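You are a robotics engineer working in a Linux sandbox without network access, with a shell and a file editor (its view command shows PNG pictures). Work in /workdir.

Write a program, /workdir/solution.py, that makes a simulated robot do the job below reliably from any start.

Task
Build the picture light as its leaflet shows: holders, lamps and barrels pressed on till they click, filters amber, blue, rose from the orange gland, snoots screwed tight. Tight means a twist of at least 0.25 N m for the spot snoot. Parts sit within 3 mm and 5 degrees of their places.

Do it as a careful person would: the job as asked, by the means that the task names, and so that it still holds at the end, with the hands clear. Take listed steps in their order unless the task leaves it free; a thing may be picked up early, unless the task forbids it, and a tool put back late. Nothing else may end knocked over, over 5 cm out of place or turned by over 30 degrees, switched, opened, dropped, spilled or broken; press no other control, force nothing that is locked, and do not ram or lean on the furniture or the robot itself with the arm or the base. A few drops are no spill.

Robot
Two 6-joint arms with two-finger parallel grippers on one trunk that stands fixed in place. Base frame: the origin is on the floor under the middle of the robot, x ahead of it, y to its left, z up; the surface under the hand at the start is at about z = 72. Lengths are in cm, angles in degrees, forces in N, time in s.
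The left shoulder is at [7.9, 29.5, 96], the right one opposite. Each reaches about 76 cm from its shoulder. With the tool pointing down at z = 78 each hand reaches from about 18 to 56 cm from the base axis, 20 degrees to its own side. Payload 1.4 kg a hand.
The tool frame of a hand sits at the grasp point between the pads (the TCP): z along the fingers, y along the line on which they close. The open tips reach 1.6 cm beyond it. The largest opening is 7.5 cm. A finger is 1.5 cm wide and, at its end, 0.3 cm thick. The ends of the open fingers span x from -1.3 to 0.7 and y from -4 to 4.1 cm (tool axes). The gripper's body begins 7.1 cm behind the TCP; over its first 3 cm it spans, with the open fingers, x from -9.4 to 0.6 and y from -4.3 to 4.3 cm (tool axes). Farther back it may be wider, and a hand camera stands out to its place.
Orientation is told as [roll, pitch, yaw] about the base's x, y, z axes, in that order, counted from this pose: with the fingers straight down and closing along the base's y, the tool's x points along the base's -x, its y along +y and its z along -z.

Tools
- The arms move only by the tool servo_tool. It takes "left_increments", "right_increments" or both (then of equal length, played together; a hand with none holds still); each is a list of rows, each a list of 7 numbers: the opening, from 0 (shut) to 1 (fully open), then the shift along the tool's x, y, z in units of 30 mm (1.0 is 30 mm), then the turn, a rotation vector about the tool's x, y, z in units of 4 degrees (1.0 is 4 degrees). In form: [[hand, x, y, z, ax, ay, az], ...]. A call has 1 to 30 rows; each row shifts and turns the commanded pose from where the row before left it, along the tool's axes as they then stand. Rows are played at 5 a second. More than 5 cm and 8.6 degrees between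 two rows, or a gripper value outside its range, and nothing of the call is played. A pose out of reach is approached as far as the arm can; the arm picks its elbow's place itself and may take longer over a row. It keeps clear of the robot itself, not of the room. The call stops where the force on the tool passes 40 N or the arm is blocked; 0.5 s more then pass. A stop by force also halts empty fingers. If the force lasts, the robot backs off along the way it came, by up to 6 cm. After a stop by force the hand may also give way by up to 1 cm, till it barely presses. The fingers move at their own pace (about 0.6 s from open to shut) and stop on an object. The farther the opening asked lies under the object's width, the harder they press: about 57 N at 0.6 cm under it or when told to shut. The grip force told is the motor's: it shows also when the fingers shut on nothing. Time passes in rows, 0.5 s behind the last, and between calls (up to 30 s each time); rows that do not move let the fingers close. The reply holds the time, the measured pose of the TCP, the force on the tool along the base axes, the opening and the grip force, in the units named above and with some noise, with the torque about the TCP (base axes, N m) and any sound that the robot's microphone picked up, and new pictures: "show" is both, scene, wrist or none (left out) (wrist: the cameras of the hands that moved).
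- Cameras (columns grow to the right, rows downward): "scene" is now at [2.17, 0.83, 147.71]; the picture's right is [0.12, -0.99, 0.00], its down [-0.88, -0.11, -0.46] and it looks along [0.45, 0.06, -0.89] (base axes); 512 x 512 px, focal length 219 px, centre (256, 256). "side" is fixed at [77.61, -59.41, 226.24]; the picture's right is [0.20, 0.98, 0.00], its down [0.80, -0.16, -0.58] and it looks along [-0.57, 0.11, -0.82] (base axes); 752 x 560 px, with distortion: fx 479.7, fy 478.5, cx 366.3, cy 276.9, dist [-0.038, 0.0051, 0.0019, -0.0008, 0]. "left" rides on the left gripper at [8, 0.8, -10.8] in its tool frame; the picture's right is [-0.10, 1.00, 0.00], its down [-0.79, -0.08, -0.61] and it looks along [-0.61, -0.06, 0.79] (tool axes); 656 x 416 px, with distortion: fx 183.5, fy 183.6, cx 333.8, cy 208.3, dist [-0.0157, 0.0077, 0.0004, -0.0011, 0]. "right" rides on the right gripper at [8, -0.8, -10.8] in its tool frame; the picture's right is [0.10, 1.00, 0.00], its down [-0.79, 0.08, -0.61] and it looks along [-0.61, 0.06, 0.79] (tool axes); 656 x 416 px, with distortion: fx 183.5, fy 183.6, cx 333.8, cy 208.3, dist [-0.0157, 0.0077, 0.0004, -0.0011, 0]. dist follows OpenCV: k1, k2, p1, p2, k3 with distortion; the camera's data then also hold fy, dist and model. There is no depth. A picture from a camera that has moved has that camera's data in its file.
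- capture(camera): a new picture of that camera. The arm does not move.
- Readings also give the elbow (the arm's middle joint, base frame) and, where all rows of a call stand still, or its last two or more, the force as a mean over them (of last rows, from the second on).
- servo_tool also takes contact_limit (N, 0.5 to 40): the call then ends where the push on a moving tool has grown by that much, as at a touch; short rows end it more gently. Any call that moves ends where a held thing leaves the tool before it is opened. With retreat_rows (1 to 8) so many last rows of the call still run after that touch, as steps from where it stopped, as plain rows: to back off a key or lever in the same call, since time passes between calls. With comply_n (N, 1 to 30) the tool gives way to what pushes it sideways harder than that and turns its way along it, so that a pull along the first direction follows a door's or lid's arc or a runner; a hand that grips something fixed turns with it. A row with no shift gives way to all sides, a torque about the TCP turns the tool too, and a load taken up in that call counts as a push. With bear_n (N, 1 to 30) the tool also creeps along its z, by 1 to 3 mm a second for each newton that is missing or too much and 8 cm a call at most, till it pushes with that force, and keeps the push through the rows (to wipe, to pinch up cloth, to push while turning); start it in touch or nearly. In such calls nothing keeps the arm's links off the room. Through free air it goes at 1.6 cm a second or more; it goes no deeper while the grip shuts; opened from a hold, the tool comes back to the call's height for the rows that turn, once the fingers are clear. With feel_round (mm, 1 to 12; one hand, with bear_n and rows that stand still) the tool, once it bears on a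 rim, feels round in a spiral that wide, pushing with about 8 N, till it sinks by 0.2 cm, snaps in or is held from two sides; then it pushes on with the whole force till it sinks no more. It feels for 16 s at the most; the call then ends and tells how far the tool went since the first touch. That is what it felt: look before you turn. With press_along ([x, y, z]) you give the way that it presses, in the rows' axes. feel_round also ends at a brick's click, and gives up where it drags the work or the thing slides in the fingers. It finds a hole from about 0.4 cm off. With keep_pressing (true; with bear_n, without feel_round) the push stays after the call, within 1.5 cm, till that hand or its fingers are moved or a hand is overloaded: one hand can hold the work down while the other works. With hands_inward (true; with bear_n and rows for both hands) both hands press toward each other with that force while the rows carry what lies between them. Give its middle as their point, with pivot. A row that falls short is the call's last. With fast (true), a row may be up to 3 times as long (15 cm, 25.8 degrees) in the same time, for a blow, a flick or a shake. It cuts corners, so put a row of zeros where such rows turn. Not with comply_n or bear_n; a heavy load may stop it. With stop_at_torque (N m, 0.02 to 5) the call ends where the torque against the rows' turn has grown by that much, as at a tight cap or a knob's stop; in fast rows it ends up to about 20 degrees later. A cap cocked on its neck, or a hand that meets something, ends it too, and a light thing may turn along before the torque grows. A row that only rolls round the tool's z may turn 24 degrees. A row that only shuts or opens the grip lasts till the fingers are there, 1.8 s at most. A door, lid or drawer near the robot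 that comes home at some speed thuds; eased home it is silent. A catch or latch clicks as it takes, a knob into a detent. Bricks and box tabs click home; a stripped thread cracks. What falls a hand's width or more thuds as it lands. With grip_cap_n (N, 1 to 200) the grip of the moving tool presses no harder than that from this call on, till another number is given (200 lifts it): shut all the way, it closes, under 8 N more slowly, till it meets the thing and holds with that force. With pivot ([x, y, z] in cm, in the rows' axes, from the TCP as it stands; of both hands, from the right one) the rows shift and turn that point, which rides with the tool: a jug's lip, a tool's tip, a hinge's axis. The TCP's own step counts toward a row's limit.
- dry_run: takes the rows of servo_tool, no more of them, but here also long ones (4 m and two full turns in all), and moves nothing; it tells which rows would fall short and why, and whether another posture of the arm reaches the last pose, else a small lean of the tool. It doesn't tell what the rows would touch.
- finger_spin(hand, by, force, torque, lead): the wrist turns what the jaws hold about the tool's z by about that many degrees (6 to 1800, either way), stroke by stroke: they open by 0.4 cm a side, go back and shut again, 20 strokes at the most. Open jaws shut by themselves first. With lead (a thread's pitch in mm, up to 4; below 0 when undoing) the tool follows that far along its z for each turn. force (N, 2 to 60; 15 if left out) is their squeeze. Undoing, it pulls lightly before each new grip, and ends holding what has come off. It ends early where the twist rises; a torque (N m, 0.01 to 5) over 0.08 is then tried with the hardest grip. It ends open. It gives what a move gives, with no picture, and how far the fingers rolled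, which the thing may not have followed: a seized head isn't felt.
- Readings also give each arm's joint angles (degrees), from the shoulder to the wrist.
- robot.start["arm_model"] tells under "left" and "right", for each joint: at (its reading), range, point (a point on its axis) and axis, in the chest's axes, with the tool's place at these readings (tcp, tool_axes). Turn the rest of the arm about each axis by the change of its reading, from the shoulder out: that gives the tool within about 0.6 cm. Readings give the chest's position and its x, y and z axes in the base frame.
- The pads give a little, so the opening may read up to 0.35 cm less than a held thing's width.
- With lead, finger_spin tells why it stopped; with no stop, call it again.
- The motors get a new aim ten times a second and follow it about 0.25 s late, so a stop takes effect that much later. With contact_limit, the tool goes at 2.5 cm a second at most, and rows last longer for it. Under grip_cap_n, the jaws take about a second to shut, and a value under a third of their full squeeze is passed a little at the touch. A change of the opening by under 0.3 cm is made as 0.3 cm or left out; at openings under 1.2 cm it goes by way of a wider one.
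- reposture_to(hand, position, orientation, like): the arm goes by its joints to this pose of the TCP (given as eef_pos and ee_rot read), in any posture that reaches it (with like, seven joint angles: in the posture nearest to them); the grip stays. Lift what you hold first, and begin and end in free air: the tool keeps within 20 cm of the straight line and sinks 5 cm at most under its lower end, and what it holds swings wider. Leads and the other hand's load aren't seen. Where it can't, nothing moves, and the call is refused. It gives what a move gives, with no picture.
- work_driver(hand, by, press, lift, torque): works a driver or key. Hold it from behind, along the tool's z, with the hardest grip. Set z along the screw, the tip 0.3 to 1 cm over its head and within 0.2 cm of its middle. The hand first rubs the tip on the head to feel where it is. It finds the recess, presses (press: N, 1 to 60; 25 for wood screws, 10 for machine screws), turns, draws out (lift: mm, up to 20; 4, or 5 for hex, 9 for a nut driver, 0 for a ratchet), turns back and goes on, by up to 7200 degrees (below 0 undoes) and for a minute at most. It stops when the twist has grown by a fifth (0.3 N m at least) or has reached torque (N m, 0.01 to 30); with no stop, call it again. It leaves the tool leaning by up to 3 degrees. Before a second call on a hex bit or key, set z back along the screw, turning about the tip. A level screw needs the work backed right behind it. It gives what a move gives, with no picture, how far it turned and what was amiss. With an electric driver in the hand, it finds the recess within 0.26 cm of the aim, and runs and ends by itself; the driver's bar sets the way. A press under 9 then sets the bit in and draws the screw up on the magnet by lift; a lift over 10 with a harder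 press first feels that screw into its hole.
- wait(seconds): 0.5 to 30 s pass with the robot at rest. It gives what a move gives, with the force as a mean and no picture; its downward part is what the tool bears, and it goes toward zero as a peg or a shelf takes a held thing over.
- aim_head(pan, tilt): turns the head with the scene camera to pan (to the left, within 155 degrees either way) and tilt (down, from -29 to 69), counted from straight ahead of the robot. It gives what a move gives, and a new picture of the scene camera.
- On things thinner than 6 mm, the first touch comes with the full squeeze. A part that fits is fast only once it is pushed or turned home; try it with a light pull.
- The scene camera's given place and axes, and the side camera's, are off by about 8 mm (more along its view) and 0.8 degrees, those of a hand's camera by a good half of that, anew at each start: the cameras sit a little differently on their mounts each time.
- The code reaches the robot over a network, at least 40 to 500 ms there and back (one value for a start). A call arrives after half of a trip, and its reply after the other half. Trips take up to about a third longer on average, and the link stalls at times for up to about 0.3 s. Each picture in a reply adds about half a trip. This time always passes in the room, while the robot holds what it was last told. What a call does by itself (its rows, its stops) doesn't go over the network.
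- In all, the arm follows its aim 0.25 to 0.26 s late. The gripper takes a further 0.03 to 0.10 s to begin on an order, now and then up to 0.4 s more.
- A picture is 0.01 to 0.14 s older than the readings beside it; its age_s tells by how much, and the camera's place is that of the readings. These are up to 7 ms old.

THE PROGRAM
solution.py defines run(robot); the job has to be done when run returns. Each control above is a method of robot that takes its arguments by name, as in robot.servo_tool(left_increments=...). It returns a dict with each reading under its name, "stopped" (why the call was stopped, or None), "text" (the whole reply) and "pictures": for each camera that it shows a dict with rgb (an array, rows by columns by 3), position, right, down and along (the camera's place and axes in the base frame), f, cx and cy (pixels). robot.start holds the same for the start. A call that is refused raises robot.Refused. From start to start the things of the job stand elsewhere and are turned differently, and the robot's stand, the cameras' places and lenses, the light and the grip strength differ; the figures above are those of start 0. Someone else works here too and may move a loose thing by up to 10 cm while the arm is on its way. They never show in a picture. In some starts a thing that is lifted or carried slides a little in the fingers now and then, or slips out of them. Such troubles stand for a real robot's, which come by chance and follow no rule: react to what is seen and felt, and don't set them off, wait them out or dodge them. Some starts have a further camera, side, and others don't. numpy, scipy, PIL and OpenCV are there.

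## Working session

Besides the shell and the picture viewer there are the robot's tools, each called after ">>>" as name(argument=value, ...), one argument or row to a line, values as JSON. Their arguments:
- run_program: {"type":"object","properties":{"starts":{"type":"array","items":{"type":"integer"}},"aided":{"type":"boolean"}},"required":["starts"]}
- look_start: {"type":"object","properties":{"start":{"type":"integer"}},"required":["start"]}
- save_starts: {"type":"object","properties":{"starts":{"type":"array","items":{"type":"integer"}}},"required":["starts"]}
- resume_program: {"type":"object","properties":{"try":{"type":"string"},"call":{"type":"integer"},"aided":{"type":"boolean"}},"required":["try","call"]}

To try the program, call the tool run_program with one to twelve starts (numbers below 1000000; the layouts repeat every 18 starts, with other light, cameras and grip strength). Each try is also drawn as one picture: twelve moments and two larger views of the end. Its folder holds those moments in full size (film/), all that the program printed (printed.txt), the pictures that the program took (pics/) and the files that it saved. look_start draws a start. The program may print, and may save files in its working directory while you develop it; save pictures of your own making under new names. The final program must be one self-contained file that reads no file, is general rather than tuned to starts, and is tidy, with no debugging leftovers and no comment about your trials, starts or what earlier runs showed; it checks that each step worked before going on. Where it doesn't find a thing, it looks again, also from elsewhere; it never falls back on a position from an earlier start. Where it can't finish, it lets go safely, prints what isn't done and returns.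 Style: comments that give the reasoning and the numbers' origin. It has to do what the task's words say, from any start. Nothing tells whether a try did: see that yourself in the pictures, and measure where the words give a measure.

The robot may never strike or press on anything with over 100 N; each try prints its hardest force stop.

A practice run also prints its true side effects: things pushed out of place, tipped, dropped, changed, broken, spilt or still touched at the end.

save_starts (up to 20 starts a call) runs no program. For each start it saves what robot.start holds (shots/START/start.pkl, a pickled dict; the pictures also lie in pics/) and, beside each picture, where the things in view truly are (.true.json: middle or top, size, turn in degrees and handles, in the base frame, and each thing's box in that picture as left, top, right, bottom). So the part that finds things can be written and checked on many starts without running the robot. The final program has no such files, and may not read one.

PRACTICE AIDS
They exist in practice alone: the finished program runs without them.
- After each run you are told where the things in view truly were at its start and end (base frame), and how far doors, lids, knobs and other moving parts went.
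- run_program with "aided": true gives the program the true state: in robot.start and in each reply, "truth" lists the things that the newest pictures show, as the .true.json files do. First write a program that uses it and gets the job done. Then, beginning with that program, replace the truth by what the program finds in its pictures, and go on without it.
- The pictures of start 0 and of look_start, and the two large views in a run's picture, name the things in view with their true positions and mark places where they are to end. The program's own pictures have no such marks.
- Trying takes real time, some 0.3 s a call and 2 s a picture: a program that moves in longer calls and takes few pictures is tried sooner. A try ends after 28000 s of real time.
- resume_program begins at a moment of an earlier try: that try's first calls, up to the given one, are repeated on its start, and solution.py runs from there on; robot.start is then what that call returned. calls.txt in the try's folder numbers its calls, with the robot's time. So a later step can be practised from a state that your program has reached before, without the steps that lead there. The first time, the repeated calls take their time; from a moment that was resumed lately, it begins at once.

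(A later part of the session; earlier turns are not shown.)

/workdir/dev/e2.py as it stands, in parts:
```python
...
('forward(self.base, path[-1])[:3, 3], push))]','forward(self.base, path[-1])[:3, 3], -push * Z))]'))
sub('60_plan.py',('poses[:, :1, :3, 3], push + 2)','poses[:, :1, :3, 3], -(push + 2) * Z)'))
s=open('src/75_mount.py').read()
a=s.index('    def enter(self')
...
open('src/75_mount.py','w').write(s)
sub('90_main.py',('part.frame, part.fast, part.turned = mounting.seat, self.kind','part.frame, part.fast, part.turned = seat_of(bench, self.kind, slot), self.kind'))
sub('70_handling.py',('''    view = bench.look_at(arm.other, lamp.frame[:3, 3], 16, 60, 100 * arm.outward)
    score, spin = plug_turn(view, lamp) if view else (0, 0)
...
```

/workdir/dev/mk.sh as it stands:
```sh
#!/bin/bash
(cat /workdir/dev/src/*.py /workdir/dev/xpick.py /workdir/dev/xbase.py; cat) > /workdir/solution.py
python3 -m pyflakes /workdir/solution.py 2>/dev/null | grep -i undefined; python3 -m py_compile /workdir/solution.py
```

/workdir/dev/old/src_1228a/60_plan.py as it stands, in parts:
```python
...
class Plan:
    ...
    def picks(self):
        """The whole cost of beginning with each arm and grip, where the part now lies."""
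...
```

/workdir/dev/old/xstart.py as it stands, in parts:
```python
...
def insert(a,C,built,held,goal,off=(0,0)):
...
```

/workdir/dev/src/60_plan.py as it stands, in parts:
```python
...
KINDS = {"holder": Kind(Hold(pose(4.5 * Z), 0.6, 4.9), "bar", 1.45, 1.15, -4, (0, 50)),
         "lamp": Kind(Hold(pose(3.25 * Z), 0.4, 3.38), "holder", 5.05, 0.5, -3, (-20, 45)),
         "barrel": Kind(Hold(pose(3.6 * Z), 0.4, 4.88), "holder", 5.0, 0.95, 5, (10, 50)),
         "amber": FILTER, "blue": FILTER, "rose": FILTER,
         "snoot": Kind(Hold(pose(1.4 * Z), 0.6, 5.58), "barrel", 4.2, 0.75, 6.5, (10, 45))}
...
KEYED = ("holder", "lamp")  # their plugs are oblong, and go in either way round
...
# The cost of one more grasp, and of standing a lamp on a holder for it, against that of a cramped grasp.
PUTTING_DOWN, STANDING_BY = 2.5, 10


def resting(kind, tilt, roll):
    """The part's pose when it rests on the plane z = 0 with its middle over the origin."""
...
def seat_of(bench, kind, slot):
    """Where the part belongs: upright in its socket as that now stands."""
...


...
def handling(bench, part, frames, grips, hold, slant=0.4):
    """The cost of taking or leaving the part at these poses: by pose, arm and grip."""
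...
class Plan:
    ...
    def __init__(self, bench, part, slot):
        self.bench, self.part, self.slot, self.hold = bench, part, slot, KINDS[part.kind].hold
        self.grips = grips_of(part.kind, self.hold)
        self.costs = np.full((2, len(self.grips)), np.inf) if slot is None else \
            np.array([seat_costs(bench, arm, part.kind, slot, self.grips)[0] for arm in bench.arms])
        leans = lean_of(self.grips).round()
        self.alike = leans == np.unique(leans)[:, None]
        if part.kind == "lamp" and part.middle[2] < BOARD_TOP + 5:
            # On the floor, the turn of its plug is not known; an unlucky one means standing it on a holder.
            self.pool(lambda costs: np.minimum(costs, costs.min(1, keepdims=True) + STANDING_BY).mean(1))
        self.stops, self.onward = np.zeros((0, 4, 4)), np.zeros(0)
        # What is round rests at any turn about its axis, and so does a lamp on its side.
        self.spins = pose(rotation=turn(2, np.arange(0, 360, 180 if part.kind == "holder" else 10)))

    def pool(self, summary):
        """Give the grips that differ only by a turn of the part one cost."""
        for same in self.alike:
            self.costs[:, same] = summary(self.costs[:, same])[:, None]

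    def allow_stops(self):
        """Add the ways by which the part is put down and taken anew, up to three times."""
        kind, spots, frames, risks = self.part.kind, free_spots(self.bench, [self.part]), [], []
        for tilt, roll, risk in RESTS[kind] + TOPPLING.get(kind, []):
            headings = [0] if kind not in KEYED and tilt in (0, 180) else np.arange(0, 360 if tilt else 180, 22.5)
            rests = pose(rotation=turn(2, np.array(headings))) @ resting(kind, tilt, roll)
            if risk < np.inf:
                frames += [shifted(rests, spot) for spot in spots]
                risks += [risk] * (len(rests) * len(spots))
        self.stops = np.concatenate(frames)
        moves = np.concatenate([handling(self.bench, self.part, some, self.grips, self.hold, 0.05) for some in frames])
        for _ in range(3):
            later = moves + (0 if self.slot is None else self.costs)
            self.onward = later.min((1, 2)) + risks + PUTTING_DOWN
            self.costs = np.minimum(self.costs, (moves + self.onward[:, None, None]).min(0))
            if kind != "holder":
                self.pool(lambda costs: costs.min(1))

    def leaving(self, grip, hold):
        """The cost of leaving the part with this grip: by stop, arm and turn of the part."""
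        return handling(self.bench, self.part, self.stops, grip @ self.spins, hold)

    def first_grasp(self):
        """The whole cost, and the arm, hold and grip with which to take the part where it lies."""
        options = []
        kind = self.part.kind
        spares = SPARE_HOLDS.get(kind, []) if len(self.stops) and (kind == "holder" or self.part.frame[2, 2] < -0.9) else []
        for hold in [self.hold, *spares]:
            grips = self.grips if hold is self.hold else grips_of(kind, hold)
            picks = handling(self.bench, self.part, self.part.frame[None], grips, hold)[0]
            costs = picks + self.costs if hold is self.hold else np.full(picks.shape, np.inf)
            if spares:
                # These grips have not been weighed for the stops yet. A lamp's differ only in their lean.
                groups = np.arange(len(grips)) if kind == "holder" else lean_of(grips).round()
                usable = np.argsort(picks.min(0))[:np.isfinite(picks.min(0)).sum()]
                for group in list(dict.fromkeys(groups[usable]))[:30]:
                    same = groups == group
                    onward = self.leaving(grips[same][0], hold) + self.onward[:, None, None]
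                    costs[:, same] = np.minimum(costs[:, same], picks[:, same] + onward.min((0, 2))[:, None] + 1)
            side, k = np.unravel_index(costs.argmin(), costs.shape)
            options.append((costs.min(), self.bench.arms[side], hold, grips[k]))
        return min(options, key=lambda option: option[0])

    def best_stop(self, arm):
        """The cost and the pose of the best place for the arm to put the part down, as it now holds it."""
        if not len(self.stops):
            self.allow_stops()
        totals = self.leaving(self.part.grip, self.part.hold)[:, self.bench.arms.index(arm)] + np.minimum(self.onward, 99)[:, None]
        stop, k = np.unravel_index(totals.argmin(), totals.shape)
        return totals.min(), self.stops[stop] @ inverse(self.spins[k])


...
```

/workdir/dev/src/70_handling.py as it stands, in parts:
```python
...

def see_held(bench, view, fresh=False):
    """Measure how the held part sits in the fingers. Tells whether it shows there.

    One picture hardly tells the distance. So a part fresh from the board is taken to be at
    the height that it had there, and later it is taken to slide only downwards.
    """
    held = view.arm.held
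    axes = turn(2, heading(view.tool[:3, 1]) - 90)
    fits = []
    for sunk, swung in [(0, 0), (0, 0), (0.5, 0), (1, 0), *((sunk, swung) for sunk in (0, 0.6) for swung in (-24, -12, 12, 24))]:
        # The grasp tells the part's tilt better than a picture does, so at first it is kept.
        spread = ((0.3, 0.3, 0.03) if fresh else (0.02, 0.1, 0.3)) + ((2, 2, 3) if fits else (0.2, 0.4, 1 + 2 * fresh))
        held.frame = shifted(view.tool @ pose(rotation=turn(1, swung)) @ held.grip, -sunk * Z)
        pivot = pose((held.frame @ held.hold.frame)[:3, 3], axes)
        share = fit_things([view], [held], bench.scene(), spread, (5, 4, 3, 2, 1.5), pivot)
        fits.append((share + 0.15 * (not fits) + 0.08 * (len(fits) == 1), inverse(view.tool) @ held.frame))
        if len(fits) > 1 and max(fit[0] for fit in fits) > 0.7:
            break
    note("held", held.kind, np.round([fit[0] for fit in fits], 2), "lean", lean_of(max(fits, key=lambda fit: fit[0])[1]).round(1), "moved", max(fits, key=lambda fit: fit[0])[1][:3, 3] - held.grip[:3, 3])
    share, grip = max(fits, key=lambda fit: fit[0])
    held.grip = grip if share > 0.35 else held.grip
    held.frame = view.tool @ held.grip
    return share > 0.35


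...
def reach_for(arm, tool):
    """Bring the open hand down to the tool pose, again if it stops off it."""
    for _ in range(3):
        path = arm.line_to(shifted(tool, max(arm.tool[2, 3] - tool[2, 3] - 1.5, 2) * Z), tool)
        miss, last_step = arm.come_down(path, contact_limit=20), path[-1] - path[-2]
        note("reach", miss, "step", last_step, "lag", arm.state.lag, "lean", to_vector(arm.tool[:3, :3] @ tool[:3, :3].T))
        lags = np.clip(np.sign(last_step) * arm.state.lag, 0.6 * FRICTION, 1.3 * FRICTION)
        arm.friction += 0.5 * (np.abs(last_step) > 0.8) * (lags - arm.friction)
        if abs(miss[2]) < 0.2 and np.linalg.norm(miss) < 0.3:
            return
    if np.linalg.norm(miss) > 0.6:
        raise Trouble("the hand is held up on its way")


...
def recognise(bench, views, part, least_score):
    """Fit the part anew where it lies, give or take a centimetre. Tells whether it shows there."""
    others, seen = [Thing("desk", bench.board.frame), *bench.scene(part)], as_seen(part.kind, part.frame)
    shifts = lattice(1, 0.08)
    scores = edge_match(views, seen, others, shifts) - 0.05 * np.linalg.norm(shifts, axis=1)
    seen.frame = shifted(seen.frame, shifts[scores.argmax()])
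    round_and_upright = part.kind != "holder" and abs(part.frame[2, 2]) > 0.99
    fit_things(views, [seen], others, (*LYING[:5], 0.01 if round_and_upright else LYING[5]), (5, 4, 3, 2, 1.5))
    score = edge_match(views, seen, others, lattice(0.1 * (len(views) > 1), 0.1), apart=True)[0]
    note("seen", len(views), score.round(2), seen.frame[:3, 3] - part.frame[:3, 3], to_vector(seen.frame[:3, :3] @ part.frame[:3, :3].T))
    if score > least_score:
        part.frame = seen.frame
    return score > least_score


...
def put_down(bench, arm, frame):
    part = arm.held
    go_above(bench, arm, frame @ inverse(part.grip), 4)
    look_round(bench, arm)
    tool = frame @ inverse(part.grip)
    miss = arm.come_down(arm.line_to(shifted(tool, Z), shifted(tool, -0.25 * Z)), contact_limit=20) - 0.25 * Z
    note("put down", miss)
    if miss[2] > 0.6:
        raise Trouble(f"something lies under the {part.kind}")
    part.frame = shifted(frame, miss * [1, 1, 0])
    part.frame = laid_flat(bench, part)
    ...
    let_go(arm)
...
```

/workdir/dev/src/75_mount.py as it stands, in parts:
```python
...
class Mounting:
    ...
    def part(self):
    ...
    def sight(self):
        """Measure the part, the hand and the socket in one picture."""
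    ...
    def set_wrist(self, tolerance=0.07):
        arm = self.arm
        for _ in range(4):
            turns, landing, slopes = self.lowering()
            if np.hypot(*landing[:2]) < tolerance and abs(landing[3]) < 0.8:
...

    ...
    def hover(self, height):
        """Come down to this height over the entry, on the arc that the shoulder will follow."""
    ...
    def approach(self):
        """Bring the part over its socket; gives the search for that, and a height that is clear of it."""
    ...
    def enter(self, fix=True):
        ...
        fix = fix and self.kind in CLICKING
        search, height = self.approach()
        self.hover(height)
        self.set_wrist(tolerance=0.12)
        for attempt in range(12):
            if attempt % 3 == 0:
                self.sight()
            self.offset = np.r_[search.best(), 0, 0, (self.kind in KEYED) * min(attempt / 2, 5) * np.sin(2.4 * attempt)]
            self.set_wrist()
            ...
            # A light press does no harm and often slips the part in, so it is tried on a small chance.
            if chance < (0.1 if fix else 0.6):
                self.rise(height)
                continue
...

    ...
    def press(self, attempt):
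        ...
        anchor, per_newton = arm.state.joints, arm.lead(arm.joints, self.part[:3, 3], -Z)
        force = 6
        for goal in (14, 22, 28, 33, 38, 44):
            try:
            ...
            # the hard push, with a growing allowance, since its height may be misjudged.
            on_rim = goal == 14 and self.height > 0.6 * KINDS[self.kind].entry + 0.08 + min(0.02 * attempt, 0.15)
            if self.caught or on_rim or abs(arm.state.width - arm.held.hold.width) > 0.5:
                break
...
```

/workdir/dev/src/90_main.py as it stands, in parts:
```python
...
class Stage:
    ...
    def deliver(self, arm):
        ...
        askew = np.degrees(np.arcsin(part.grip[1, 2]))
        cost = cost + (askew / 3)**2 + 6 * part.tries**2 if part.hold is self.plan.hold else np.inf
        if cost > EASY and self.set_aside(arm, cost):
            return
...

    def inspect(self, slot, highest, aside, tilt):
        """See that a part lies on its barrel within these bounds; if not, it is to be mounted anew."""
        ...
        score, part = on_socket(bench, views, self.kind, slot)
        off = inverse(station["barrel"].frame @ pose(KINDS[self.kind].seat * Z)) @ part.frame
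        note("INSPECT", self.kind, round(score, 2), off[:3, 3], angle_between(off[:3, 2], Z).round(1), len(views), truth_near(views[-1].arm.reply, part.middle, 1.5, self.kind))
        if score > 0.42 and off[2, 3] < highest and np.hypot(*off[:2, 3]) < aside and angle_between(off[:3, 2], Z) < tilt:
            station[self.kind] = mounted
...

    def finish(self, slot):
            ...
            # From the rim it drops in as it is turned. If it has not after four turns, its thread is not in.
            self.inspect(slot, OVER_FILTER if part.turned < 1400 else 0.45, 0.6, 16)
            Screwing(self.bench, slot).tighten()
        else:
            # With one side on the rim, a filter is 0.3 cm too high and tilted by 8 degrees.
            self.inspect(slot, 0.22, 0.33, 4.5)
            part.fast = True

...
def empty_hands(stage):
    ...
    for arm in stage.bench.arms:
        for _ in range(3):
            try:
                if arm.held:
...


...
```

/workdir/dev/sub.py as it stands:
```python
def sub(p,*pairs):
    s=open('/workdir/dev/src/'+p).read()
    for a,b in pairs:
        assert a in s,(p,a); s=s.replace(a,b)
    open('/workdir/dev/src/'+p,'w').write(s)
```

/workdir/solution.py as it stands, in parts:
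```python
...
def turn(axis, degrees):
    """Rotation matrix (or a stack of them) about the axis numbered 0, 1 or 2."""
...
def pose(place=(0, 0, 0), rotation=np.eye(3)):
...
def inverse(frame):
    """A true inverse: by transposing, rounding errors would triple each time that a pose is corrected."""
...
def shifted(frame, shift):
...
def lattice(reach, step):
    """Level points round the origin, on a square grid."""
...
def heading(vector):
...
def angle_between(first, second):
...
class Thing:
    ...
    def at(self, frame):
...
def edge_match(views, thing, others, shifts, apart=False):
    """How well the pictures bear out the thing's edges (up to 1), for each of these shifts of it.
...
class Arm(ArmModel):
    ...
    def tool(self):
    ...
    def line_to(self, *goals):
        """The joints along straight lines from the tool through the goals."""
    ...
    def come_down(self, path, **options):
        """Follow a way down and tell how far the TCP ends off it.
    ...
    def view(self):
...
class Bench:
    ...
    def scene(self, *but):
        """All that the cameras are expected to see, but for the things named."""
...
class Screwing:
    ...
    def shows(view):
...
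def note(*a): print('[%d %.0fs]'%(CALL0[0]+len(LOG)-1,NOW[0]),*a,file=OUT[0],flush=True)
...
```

```bash
cd /workdir; cat > /tmp/e.py <<'EOF'
import sys; sys.path.insert(0,'/workdir/dev')
from sub import sub
sub('70_handling.py',
('''def see_held(bench, view, fresh=False):''','''def true_spin(views, part, others):
    """How a holder is turned about its own axis. Its round head matches at any turn, so a fit may miss that."""
    spins = [pose(rotation=turn(2, spin)) for spin in np.arange(0, 180, 7.5 if part.kind == "holder" else 180)]
    scores = [edge_match(views, part.at(part.frame @ spin), others, lattice(0.2, 0.1)).max() for spin in spins]
    return spins[np.argmax(scores) if max(scores) > scores[0] + 0.08 else 0]


def see_held(bench, view, fresh=False):'''),
('''    axes = turn(2, heading(view.tool[:3, 1]) - 90)
    fits = []
''','''    held.grip = held.grip @ true_spin([view], held.at(view.tool @ held.grip), bench.scene())
    axes, fits = turn(2, heading(view.tool[:3, 1]) - 90), []
'''),
('''        fits.append((share + 0.15 * (not fits) + 0.08 * (len(fits) == 1), inverse(view.tool) @ held.frame))
''','''        # Before a cluttered ground a wrong pose may fit fairly, so a slide or a swing must show clearly.
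        bonus = (0.15, 0.08, -0.15 * (share < 0.8))[min(len(fits), 2)]
        fits.append((share + bonus, inverse(view.tool) @ held.frame))
'''),
('''    for _ in range(3):
        path = arm.line_to(shifted(tool, max(''','''    for _ in range(4):
        path = arm.line_to(shifted(tool, max('''),
('''        if abs(miss[2]) < 0.2 and np.linalg.norm(miss) < 0.3:
            return
''','''        if -0.33 < miss[2] < 0.13 and np.hypot(*miss[:2]) < 0.3:  # a little high, the tips miss a filter
            return
'''),
('''    seen.frame = shifted(seen.frame, shifts[scores.argmax()])
''','''    seen.frame = shifted(seen.frame, shifts[scores.argmax()])
    seen.frame = seen.frame @ true_spin(views, seen, others)
'''),
('''    miss = arm.come_down(arm.line_to(shifted(tool, Z), shifted(tool, -0.25 * Z)), contact_limit=20) - 0.25 * Z
    note("put down", miss)
    if miss[2] > 0.6:
''','''    with suppress(Trouble):  # a touch may end the way down
        arm.come_down(arm.line_to(shifted(tool, Z), shifted(tool, -0.25 * Z)), contact_limit=20)
    miss = (arm.tool - tool)[:3, 3]
    note("put down", miss)
    if miss[2] > 0.6 + 0.4 * part.tries:  # failed tries may have swung the part in the fingers
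'''))
sub('75_mount.py',
('''        for attempt in range(12):
            if attempt % 3 == 0:
                self.sight()
''','''        for attempt in range(12):
            if attempt % 3 == 0 or pressed:
                self.sight()
'''),
('''        search, height = self.approach()
        self.hover(height)
        self.set_wrist(tolerance=0.12)
''','''        (search, height), pressed = self.approach(), False
        self.hover(height)
        self.set_wrist(tolerance=0.12)
'''),
('''            if chance < (0.1 if fix else 0.6):
''','''            pressed = chance > 0.1 or reached[2] < -0.12 if fix else chance > 0.6
            if not pressed:
'''),
('''        force = 6
        for goal''','''        force, entry = 6, KINDS[self.kind].entry
        for goal'''),
('''            on_rim = goal == 14 and self.height > 0.6 * KINDS[self.kind].entry + 0.08 + min(0.02 * attempt, 0.15)
            if self.caught or on_rim or''','''            on_rim = goal == 14 and self.height > 0.6 * entry + 0.08 + min(0.02 * attempt, 0.15)
            on_rim |= not force and self.height > entry - 0.12  # eased off, the height reads true
            if self.caught or on_rim or'''))
sub('60_plan.py',
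('''PUTTING_DOWN, STANDING_BY = 2.5, 10
''','''PUTTING_DOWN, STANDING_BY = 2.5, 10
# A round part that lies tipped turns by some degrees as the fingers close, which a picture hardly shows.
UNSURE_GRIP = 8
'''),
('''        self.stops, self.onward = np.zeros((0, 4, 4)), np.zeros(0)
''','''        self.stops, self.onward, self.by_stop = np.zeros((0, 4, 4)), np.zeros(0), np.inf
        self.doubt = UNSURE_GRIP * (part.kind not in KEYED and 0.7 < abs(part.frame[2, 2]) < 0.985)
'''),
('''            self.pool(lambda costs: np.minimum(costs, costs.min(1, keepdims=True) + STANDING_BY).mean(1))
''','''            self.pool(self.costs, lambda costs: np.minimum(costs, costs.min(1, keepdims=True) + STANDING_BY).mean(1))
'''),
('''    def pool(self, summary):''','''    def pool(self, costs, summary):'''),
('''            self.costs[:, same] = summary(self.costs[:, same])[:, None]''','''            costs[:, same] = summary(costs[:, same])[:, None]'''),
('''            self.costs = np.minimum(self.costs, (moves + self.onward[:, None, None]).min(0))
            if kind != "holder":
                self.pool(lambda costs: costs.min(1))
''','''            self.by_stop = (moves + self.onward[:, None, None]).min(0)
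            if kind != "holder":
                self.pool(self.by_stop, lambda costs: costs.min(1))
            self.costs = np.minimum(self.costs, self.by_stop)
'''),
('''    def leaving(self, grip, hold):
        """The cost of leaving the part with this grip: by stop, arm and turn of the part."""
        return handling(self.bench, self.part, self.stops, grip @ self.spins, hold)
''','''    def leaving(self, grip, hold, drop=0.0):
        """The cost of leaving the part with this grip: by stop, arm and turn of the part."""
        return handling(self.bench, self.part, shifted(self.stops, drop * Z), grip @ self.spins, hold)
'''),
('''            costs = picks + self.costs if hold is self.hold else np.full(picks.shape, np.inf)
''','''            costs = picks + (np.minimum(self.costs + self.doubt, self.by_stop) if hold is self.hold else np.inf)
'''),
('''        totals = self.leaving(self.part.grip, self.part.hold)[:, self.bench.arms.index(arm)] + np.minimum(self.onward, 99)[:, None]
        stop, k = np.unravel_index(totals.argmin(), totals.shape)
        return totals.min(), self.stops[stop] @ inverse(self.spins[k])
''','''        options = []
        for drop in (0, 0.6):  # where the fingertips would meet the board first, the part falls the last millimetres
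            totals = self.leaving(self.part.grip, self.part.hold, drop)[:, self.bench.arms.index(arm)]
            totals += np.minimum(self.onward, 99)[:, None] + 6 * drop
            stop, k = np.unravel_index(totals.argmin(), totals.shape)
            options.append((totals.min(), shifted(self.stops[stop], drop * Z) @ inverse(self.spins[k])))
        return min(options, key=lambda option: option[0])
'''))
sub('90_main.py',
('''        cost = cost + (askew / 3)**2 + 6 * part.tries**2 if part.hold is self.plan.hold else np.inf
''','''        fit_for_mounting = part.hold is self.plan.hold and part.tries < 2
        cost = cost + self.plan.doubt + (askew / 3)**2 + 7 * part.tries if fit_for_mounting else np.inf
'''),
('''    def inspect(self, slot, highest, aside, tilt):''','''    def inspect(self, slot, highest, steepest):'''),
('''        off = inverse(station["barrel"].frame @ pose(KINDS[self.kind].seat * Z)) @ part.frame
''','''        height, tilt = (part.frame - seat_of(bench, self.kind, slot))[2, 3], angle_between(part.frame[:3, 2], Z)
'''),
('''round(score, 2), off[:3, 3], angle_between(off[:3, 2], Z).round(1), len(views)''','''round(score, 2), round(height, 2), round(tilt, 1), len(views)'''),
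('''        if score > 0.42 and off[2, 3] < highest and np.hypot(*off[:2, 3]) < aside and angle_between(off[:3, 2], Z) < tilt:''',
'''        if score > 0.42 and height < highest and tilt < steepest:'''),
('''0.45, 0.6, 16)''','''0.45, 16)'''),
('''            # With one side on the rim, a filter is 0.3 cm too high and tilted by 8 degrees.
            self.inspect(slot, 0.22, 0.33, 4.5)''','''            # With one side on the rim, a filter is 0.3 cm too high and tilted by 8 degrees or more.
            self.inspect(slot, 0.22, 6)'''))
EOF
python3 /tmp/e.py; dev/go.sh; python3 dev/undef.py solution.py; grep -n "tries" dev/src/*.py; grep -h INSPECT runs/044_start*/out.txt | awk '{print $4,$5}' | sort | awk '{a[$1]=a[$1]" "$2} END{for(k in a)print k,a[k]}' | cut -c1-120; grep -h "socket fits" runs/044_start*/out.txt | sed 's/np.float64//g;s/[(),]//g;s/\[//g;s/\]//g' | awk '{d=$5-$8; if (d<0.15) print}' | head -20
```

```text
undefined []
dev/src/60_plan.py:127:    entries = np.array([tilted(arm, kind, shifted(seat, [0, 0, KINDS[kind].entry])) for seat in seats])
dev/src/60_plan.py:133:        tools = [(frames @ inverse(grips[usable[first]])[:, None]).reshape(-1, 4, 4) for frames in (seats, entries)]
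dev/src/70_handling.py:202:    part.hold, part.tries, arm.opening = hold, 0, pick_opening(hold)
dev/src/70_handling.py:241:    if miss[2] > 0.6 + 0.4 * part.tries:  # failed tries may have swung the part in the fingers
dev/src/90_main.py:97:        fit_for_mounting = part.hold is self.plan.hold and part.tries < 2
dev/src/90_main.py:98:        cost = cost + self.plan.doubt + (askew / 3)**2 + 7 * part.tries if fit_for_mounting else np.inf
dev/src/90_main.py:101:        part.tries += 1
rose  0.72 0.8 0.8 0.8 0.81 0.81 0.81 0.83 0.83 0.83 0.83
snoot  0.68 0.69 0.69 0.76 0.77 0.78 0.8 0.8 0.81 0.81 0.82 0.82 0.82 0.82 0.82 0.82 0.83 0.83 0.83 0.83 0.83 0.83 0.83 
amber  0.71 0.78 0.8 0.8 0.81 0.82 0.83 0.83 0.83 0.83 0.84
blue  0.73 0.75 0.81 0.82 0.83 0.83 0.83 0.83 0.83 0.83 0.84 0.84 0.84
551 1034s socket fits 0.0 0.0 0.0 0.0 13.0 0.42
828 1639s socket fits 0.18 0.0 0.62 0.25 13.1 0.35
828 1639s socket fits 0.08 0.0 1.01 0.11 13.1 0.65
570 1032s socket fits 0.05 0.0 0.15 0.13 13.0 0.38
1316 2375s socket fits 0.35 0.2 -0.18 0.37 13.0 0.42
1316 2375s socket fits 0.33 0.1 0.06 0.33 12.9 0.23
1316 2375s socket fits 0.36 0.1 -0.07 0.38 13.0 0.24
1427 2602s socket fits 0.24 0.1 -0.13 0.29 13.2 0.26
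1446 2646s socket fits 0.25 0.0 -0.12 0.3 13.0 0.14
1465 2689s socket fits 0.29 0.0 -0.04 0.29 13.0 0.06
1484 2733s socket fits 0.32 0.1 -0.02 0.36 13.0 0.14
1503 2777s socket fits 0.24 0.0 -0.14 0.3 12.8 0.11
122 226s socket fits 0.14 0.0 0.66 0.15 13.0 0.76
122 226s socket fits 0.09 0.1 -0.06 0.1 13.1 0.65
122 226s socket fits 0.13 0.2 0.06 0.12 13.2 0.72
702 1397s socket fits 0.78 0.5 0.03 0.78 12.5 0.26
207 417s socket fits 0.12 0.0 1.19 0.16 13.0 0.92
207 417s socket fits 0.28 0.0 -0.01 0.23 13.0 0.64
230 454s socket fits 0.18 0.0 1.31 0.22 13.0 0.98
230 454s socket fits 0.22 0.0 0.05 0.25 13.0 0.91
```

```bash
cd /workdir; ls; wc -l solution.py dev/src/*; cat dev/go.sh; cat dev/allfake.sh; ls runs | tail -15
```

```text
__pycache__
dev
pics
runs
shots
solution.py
start0
  2835 solution.py
    13 dev/src/00_head.py
   148 dev/src/10_kin.py
   137 dev/src/20_solids.py
    49 dev/src/25_shapes.py
    40 dev/src/27_hand.py
   173 dev/src/30_view.py
    63 dev/src/32_fit.py
    62 dev/src/40_arm.py
   174 dev/src/45_motion.py
   104 dev/src/48_travel.py
   134 dev/src/50_calib.py
    75 dev/src/55_bench.py
   261 dev/src/60_plan.py
   248 dev/src/70_handling.py
   294 dev/src/75_mount.py
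   112 dev/src/77_screw.py
    54 dev/src/80_survey.py
   312 dev/src/82_find.py
   250 dev/src/90_main.py
  5538 total
#!/bin/bash
# go.sh [upto] [resume]
(cat /workdir/dev/xdo.py; echo "RESUME=${2:-None}"; echo "def main(robot,B,S): job(robot,B,S,${1:-7})") | /workdir/dev/mk.sh
#!/bin/bash
cd /workdir; cp solution.py /tmp/fk/sol.py
for r in "$@"; do echo $r; done | xargs -P2 -I{} sh -c 'OMP_NUM_THREADS=1 timeout 900 python3 dev/fake1.py {} 7 > /tmp/fk/{}.txt 2>&1'
043_start81
043_start82
043_start83
044_start84
044_start85
044_start86
044_start87
044_start88
044_start89
044_start90
044_start91
044_start92
044_start93
044_start94
044_start95
```

```bash
cd /workdir; time bash dev/allfake.sh 044_start86 044_start87 044_start94 044_start95; for r in 044_start86 044_start87 044_start94 044_start95; do echo == $r; tail -4 /tmp/fk/$r.txt | cut -c1-200; grep -c TROUBLE /tmp/fk/$r.txt; done
```

```text
== 044_start86
[905s] MOUNT snoot 2 cost 0.4 spin 110
[932s] sweep 3.0 right 20 60 -60
[1069s] ALL DONE
cpu 83
0
== 044_start87
[870s] MOUNT snoot 2 cost 0.9 spin 310
[897s] sweep 2.7 right 5 70 -50
[1034s] ALL DONE
cpu 80
0
== 044_start94
[888s] MOUNT snoot 1 cost 0.2 spin 80
[909s] sweep 3.2 left 25 60 -50
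[1044s] ALL DONE
cpu 63
0
== 044_start95
[907s] MOUNT snoot 1 cost 0.2 spin 240
[935s] sweep 3.3 right 25 60 -50
[1077s] ALL DONE
cpu 70
0
real	2m41.756s
user	5m2.754s
sys	0m6.640s
```

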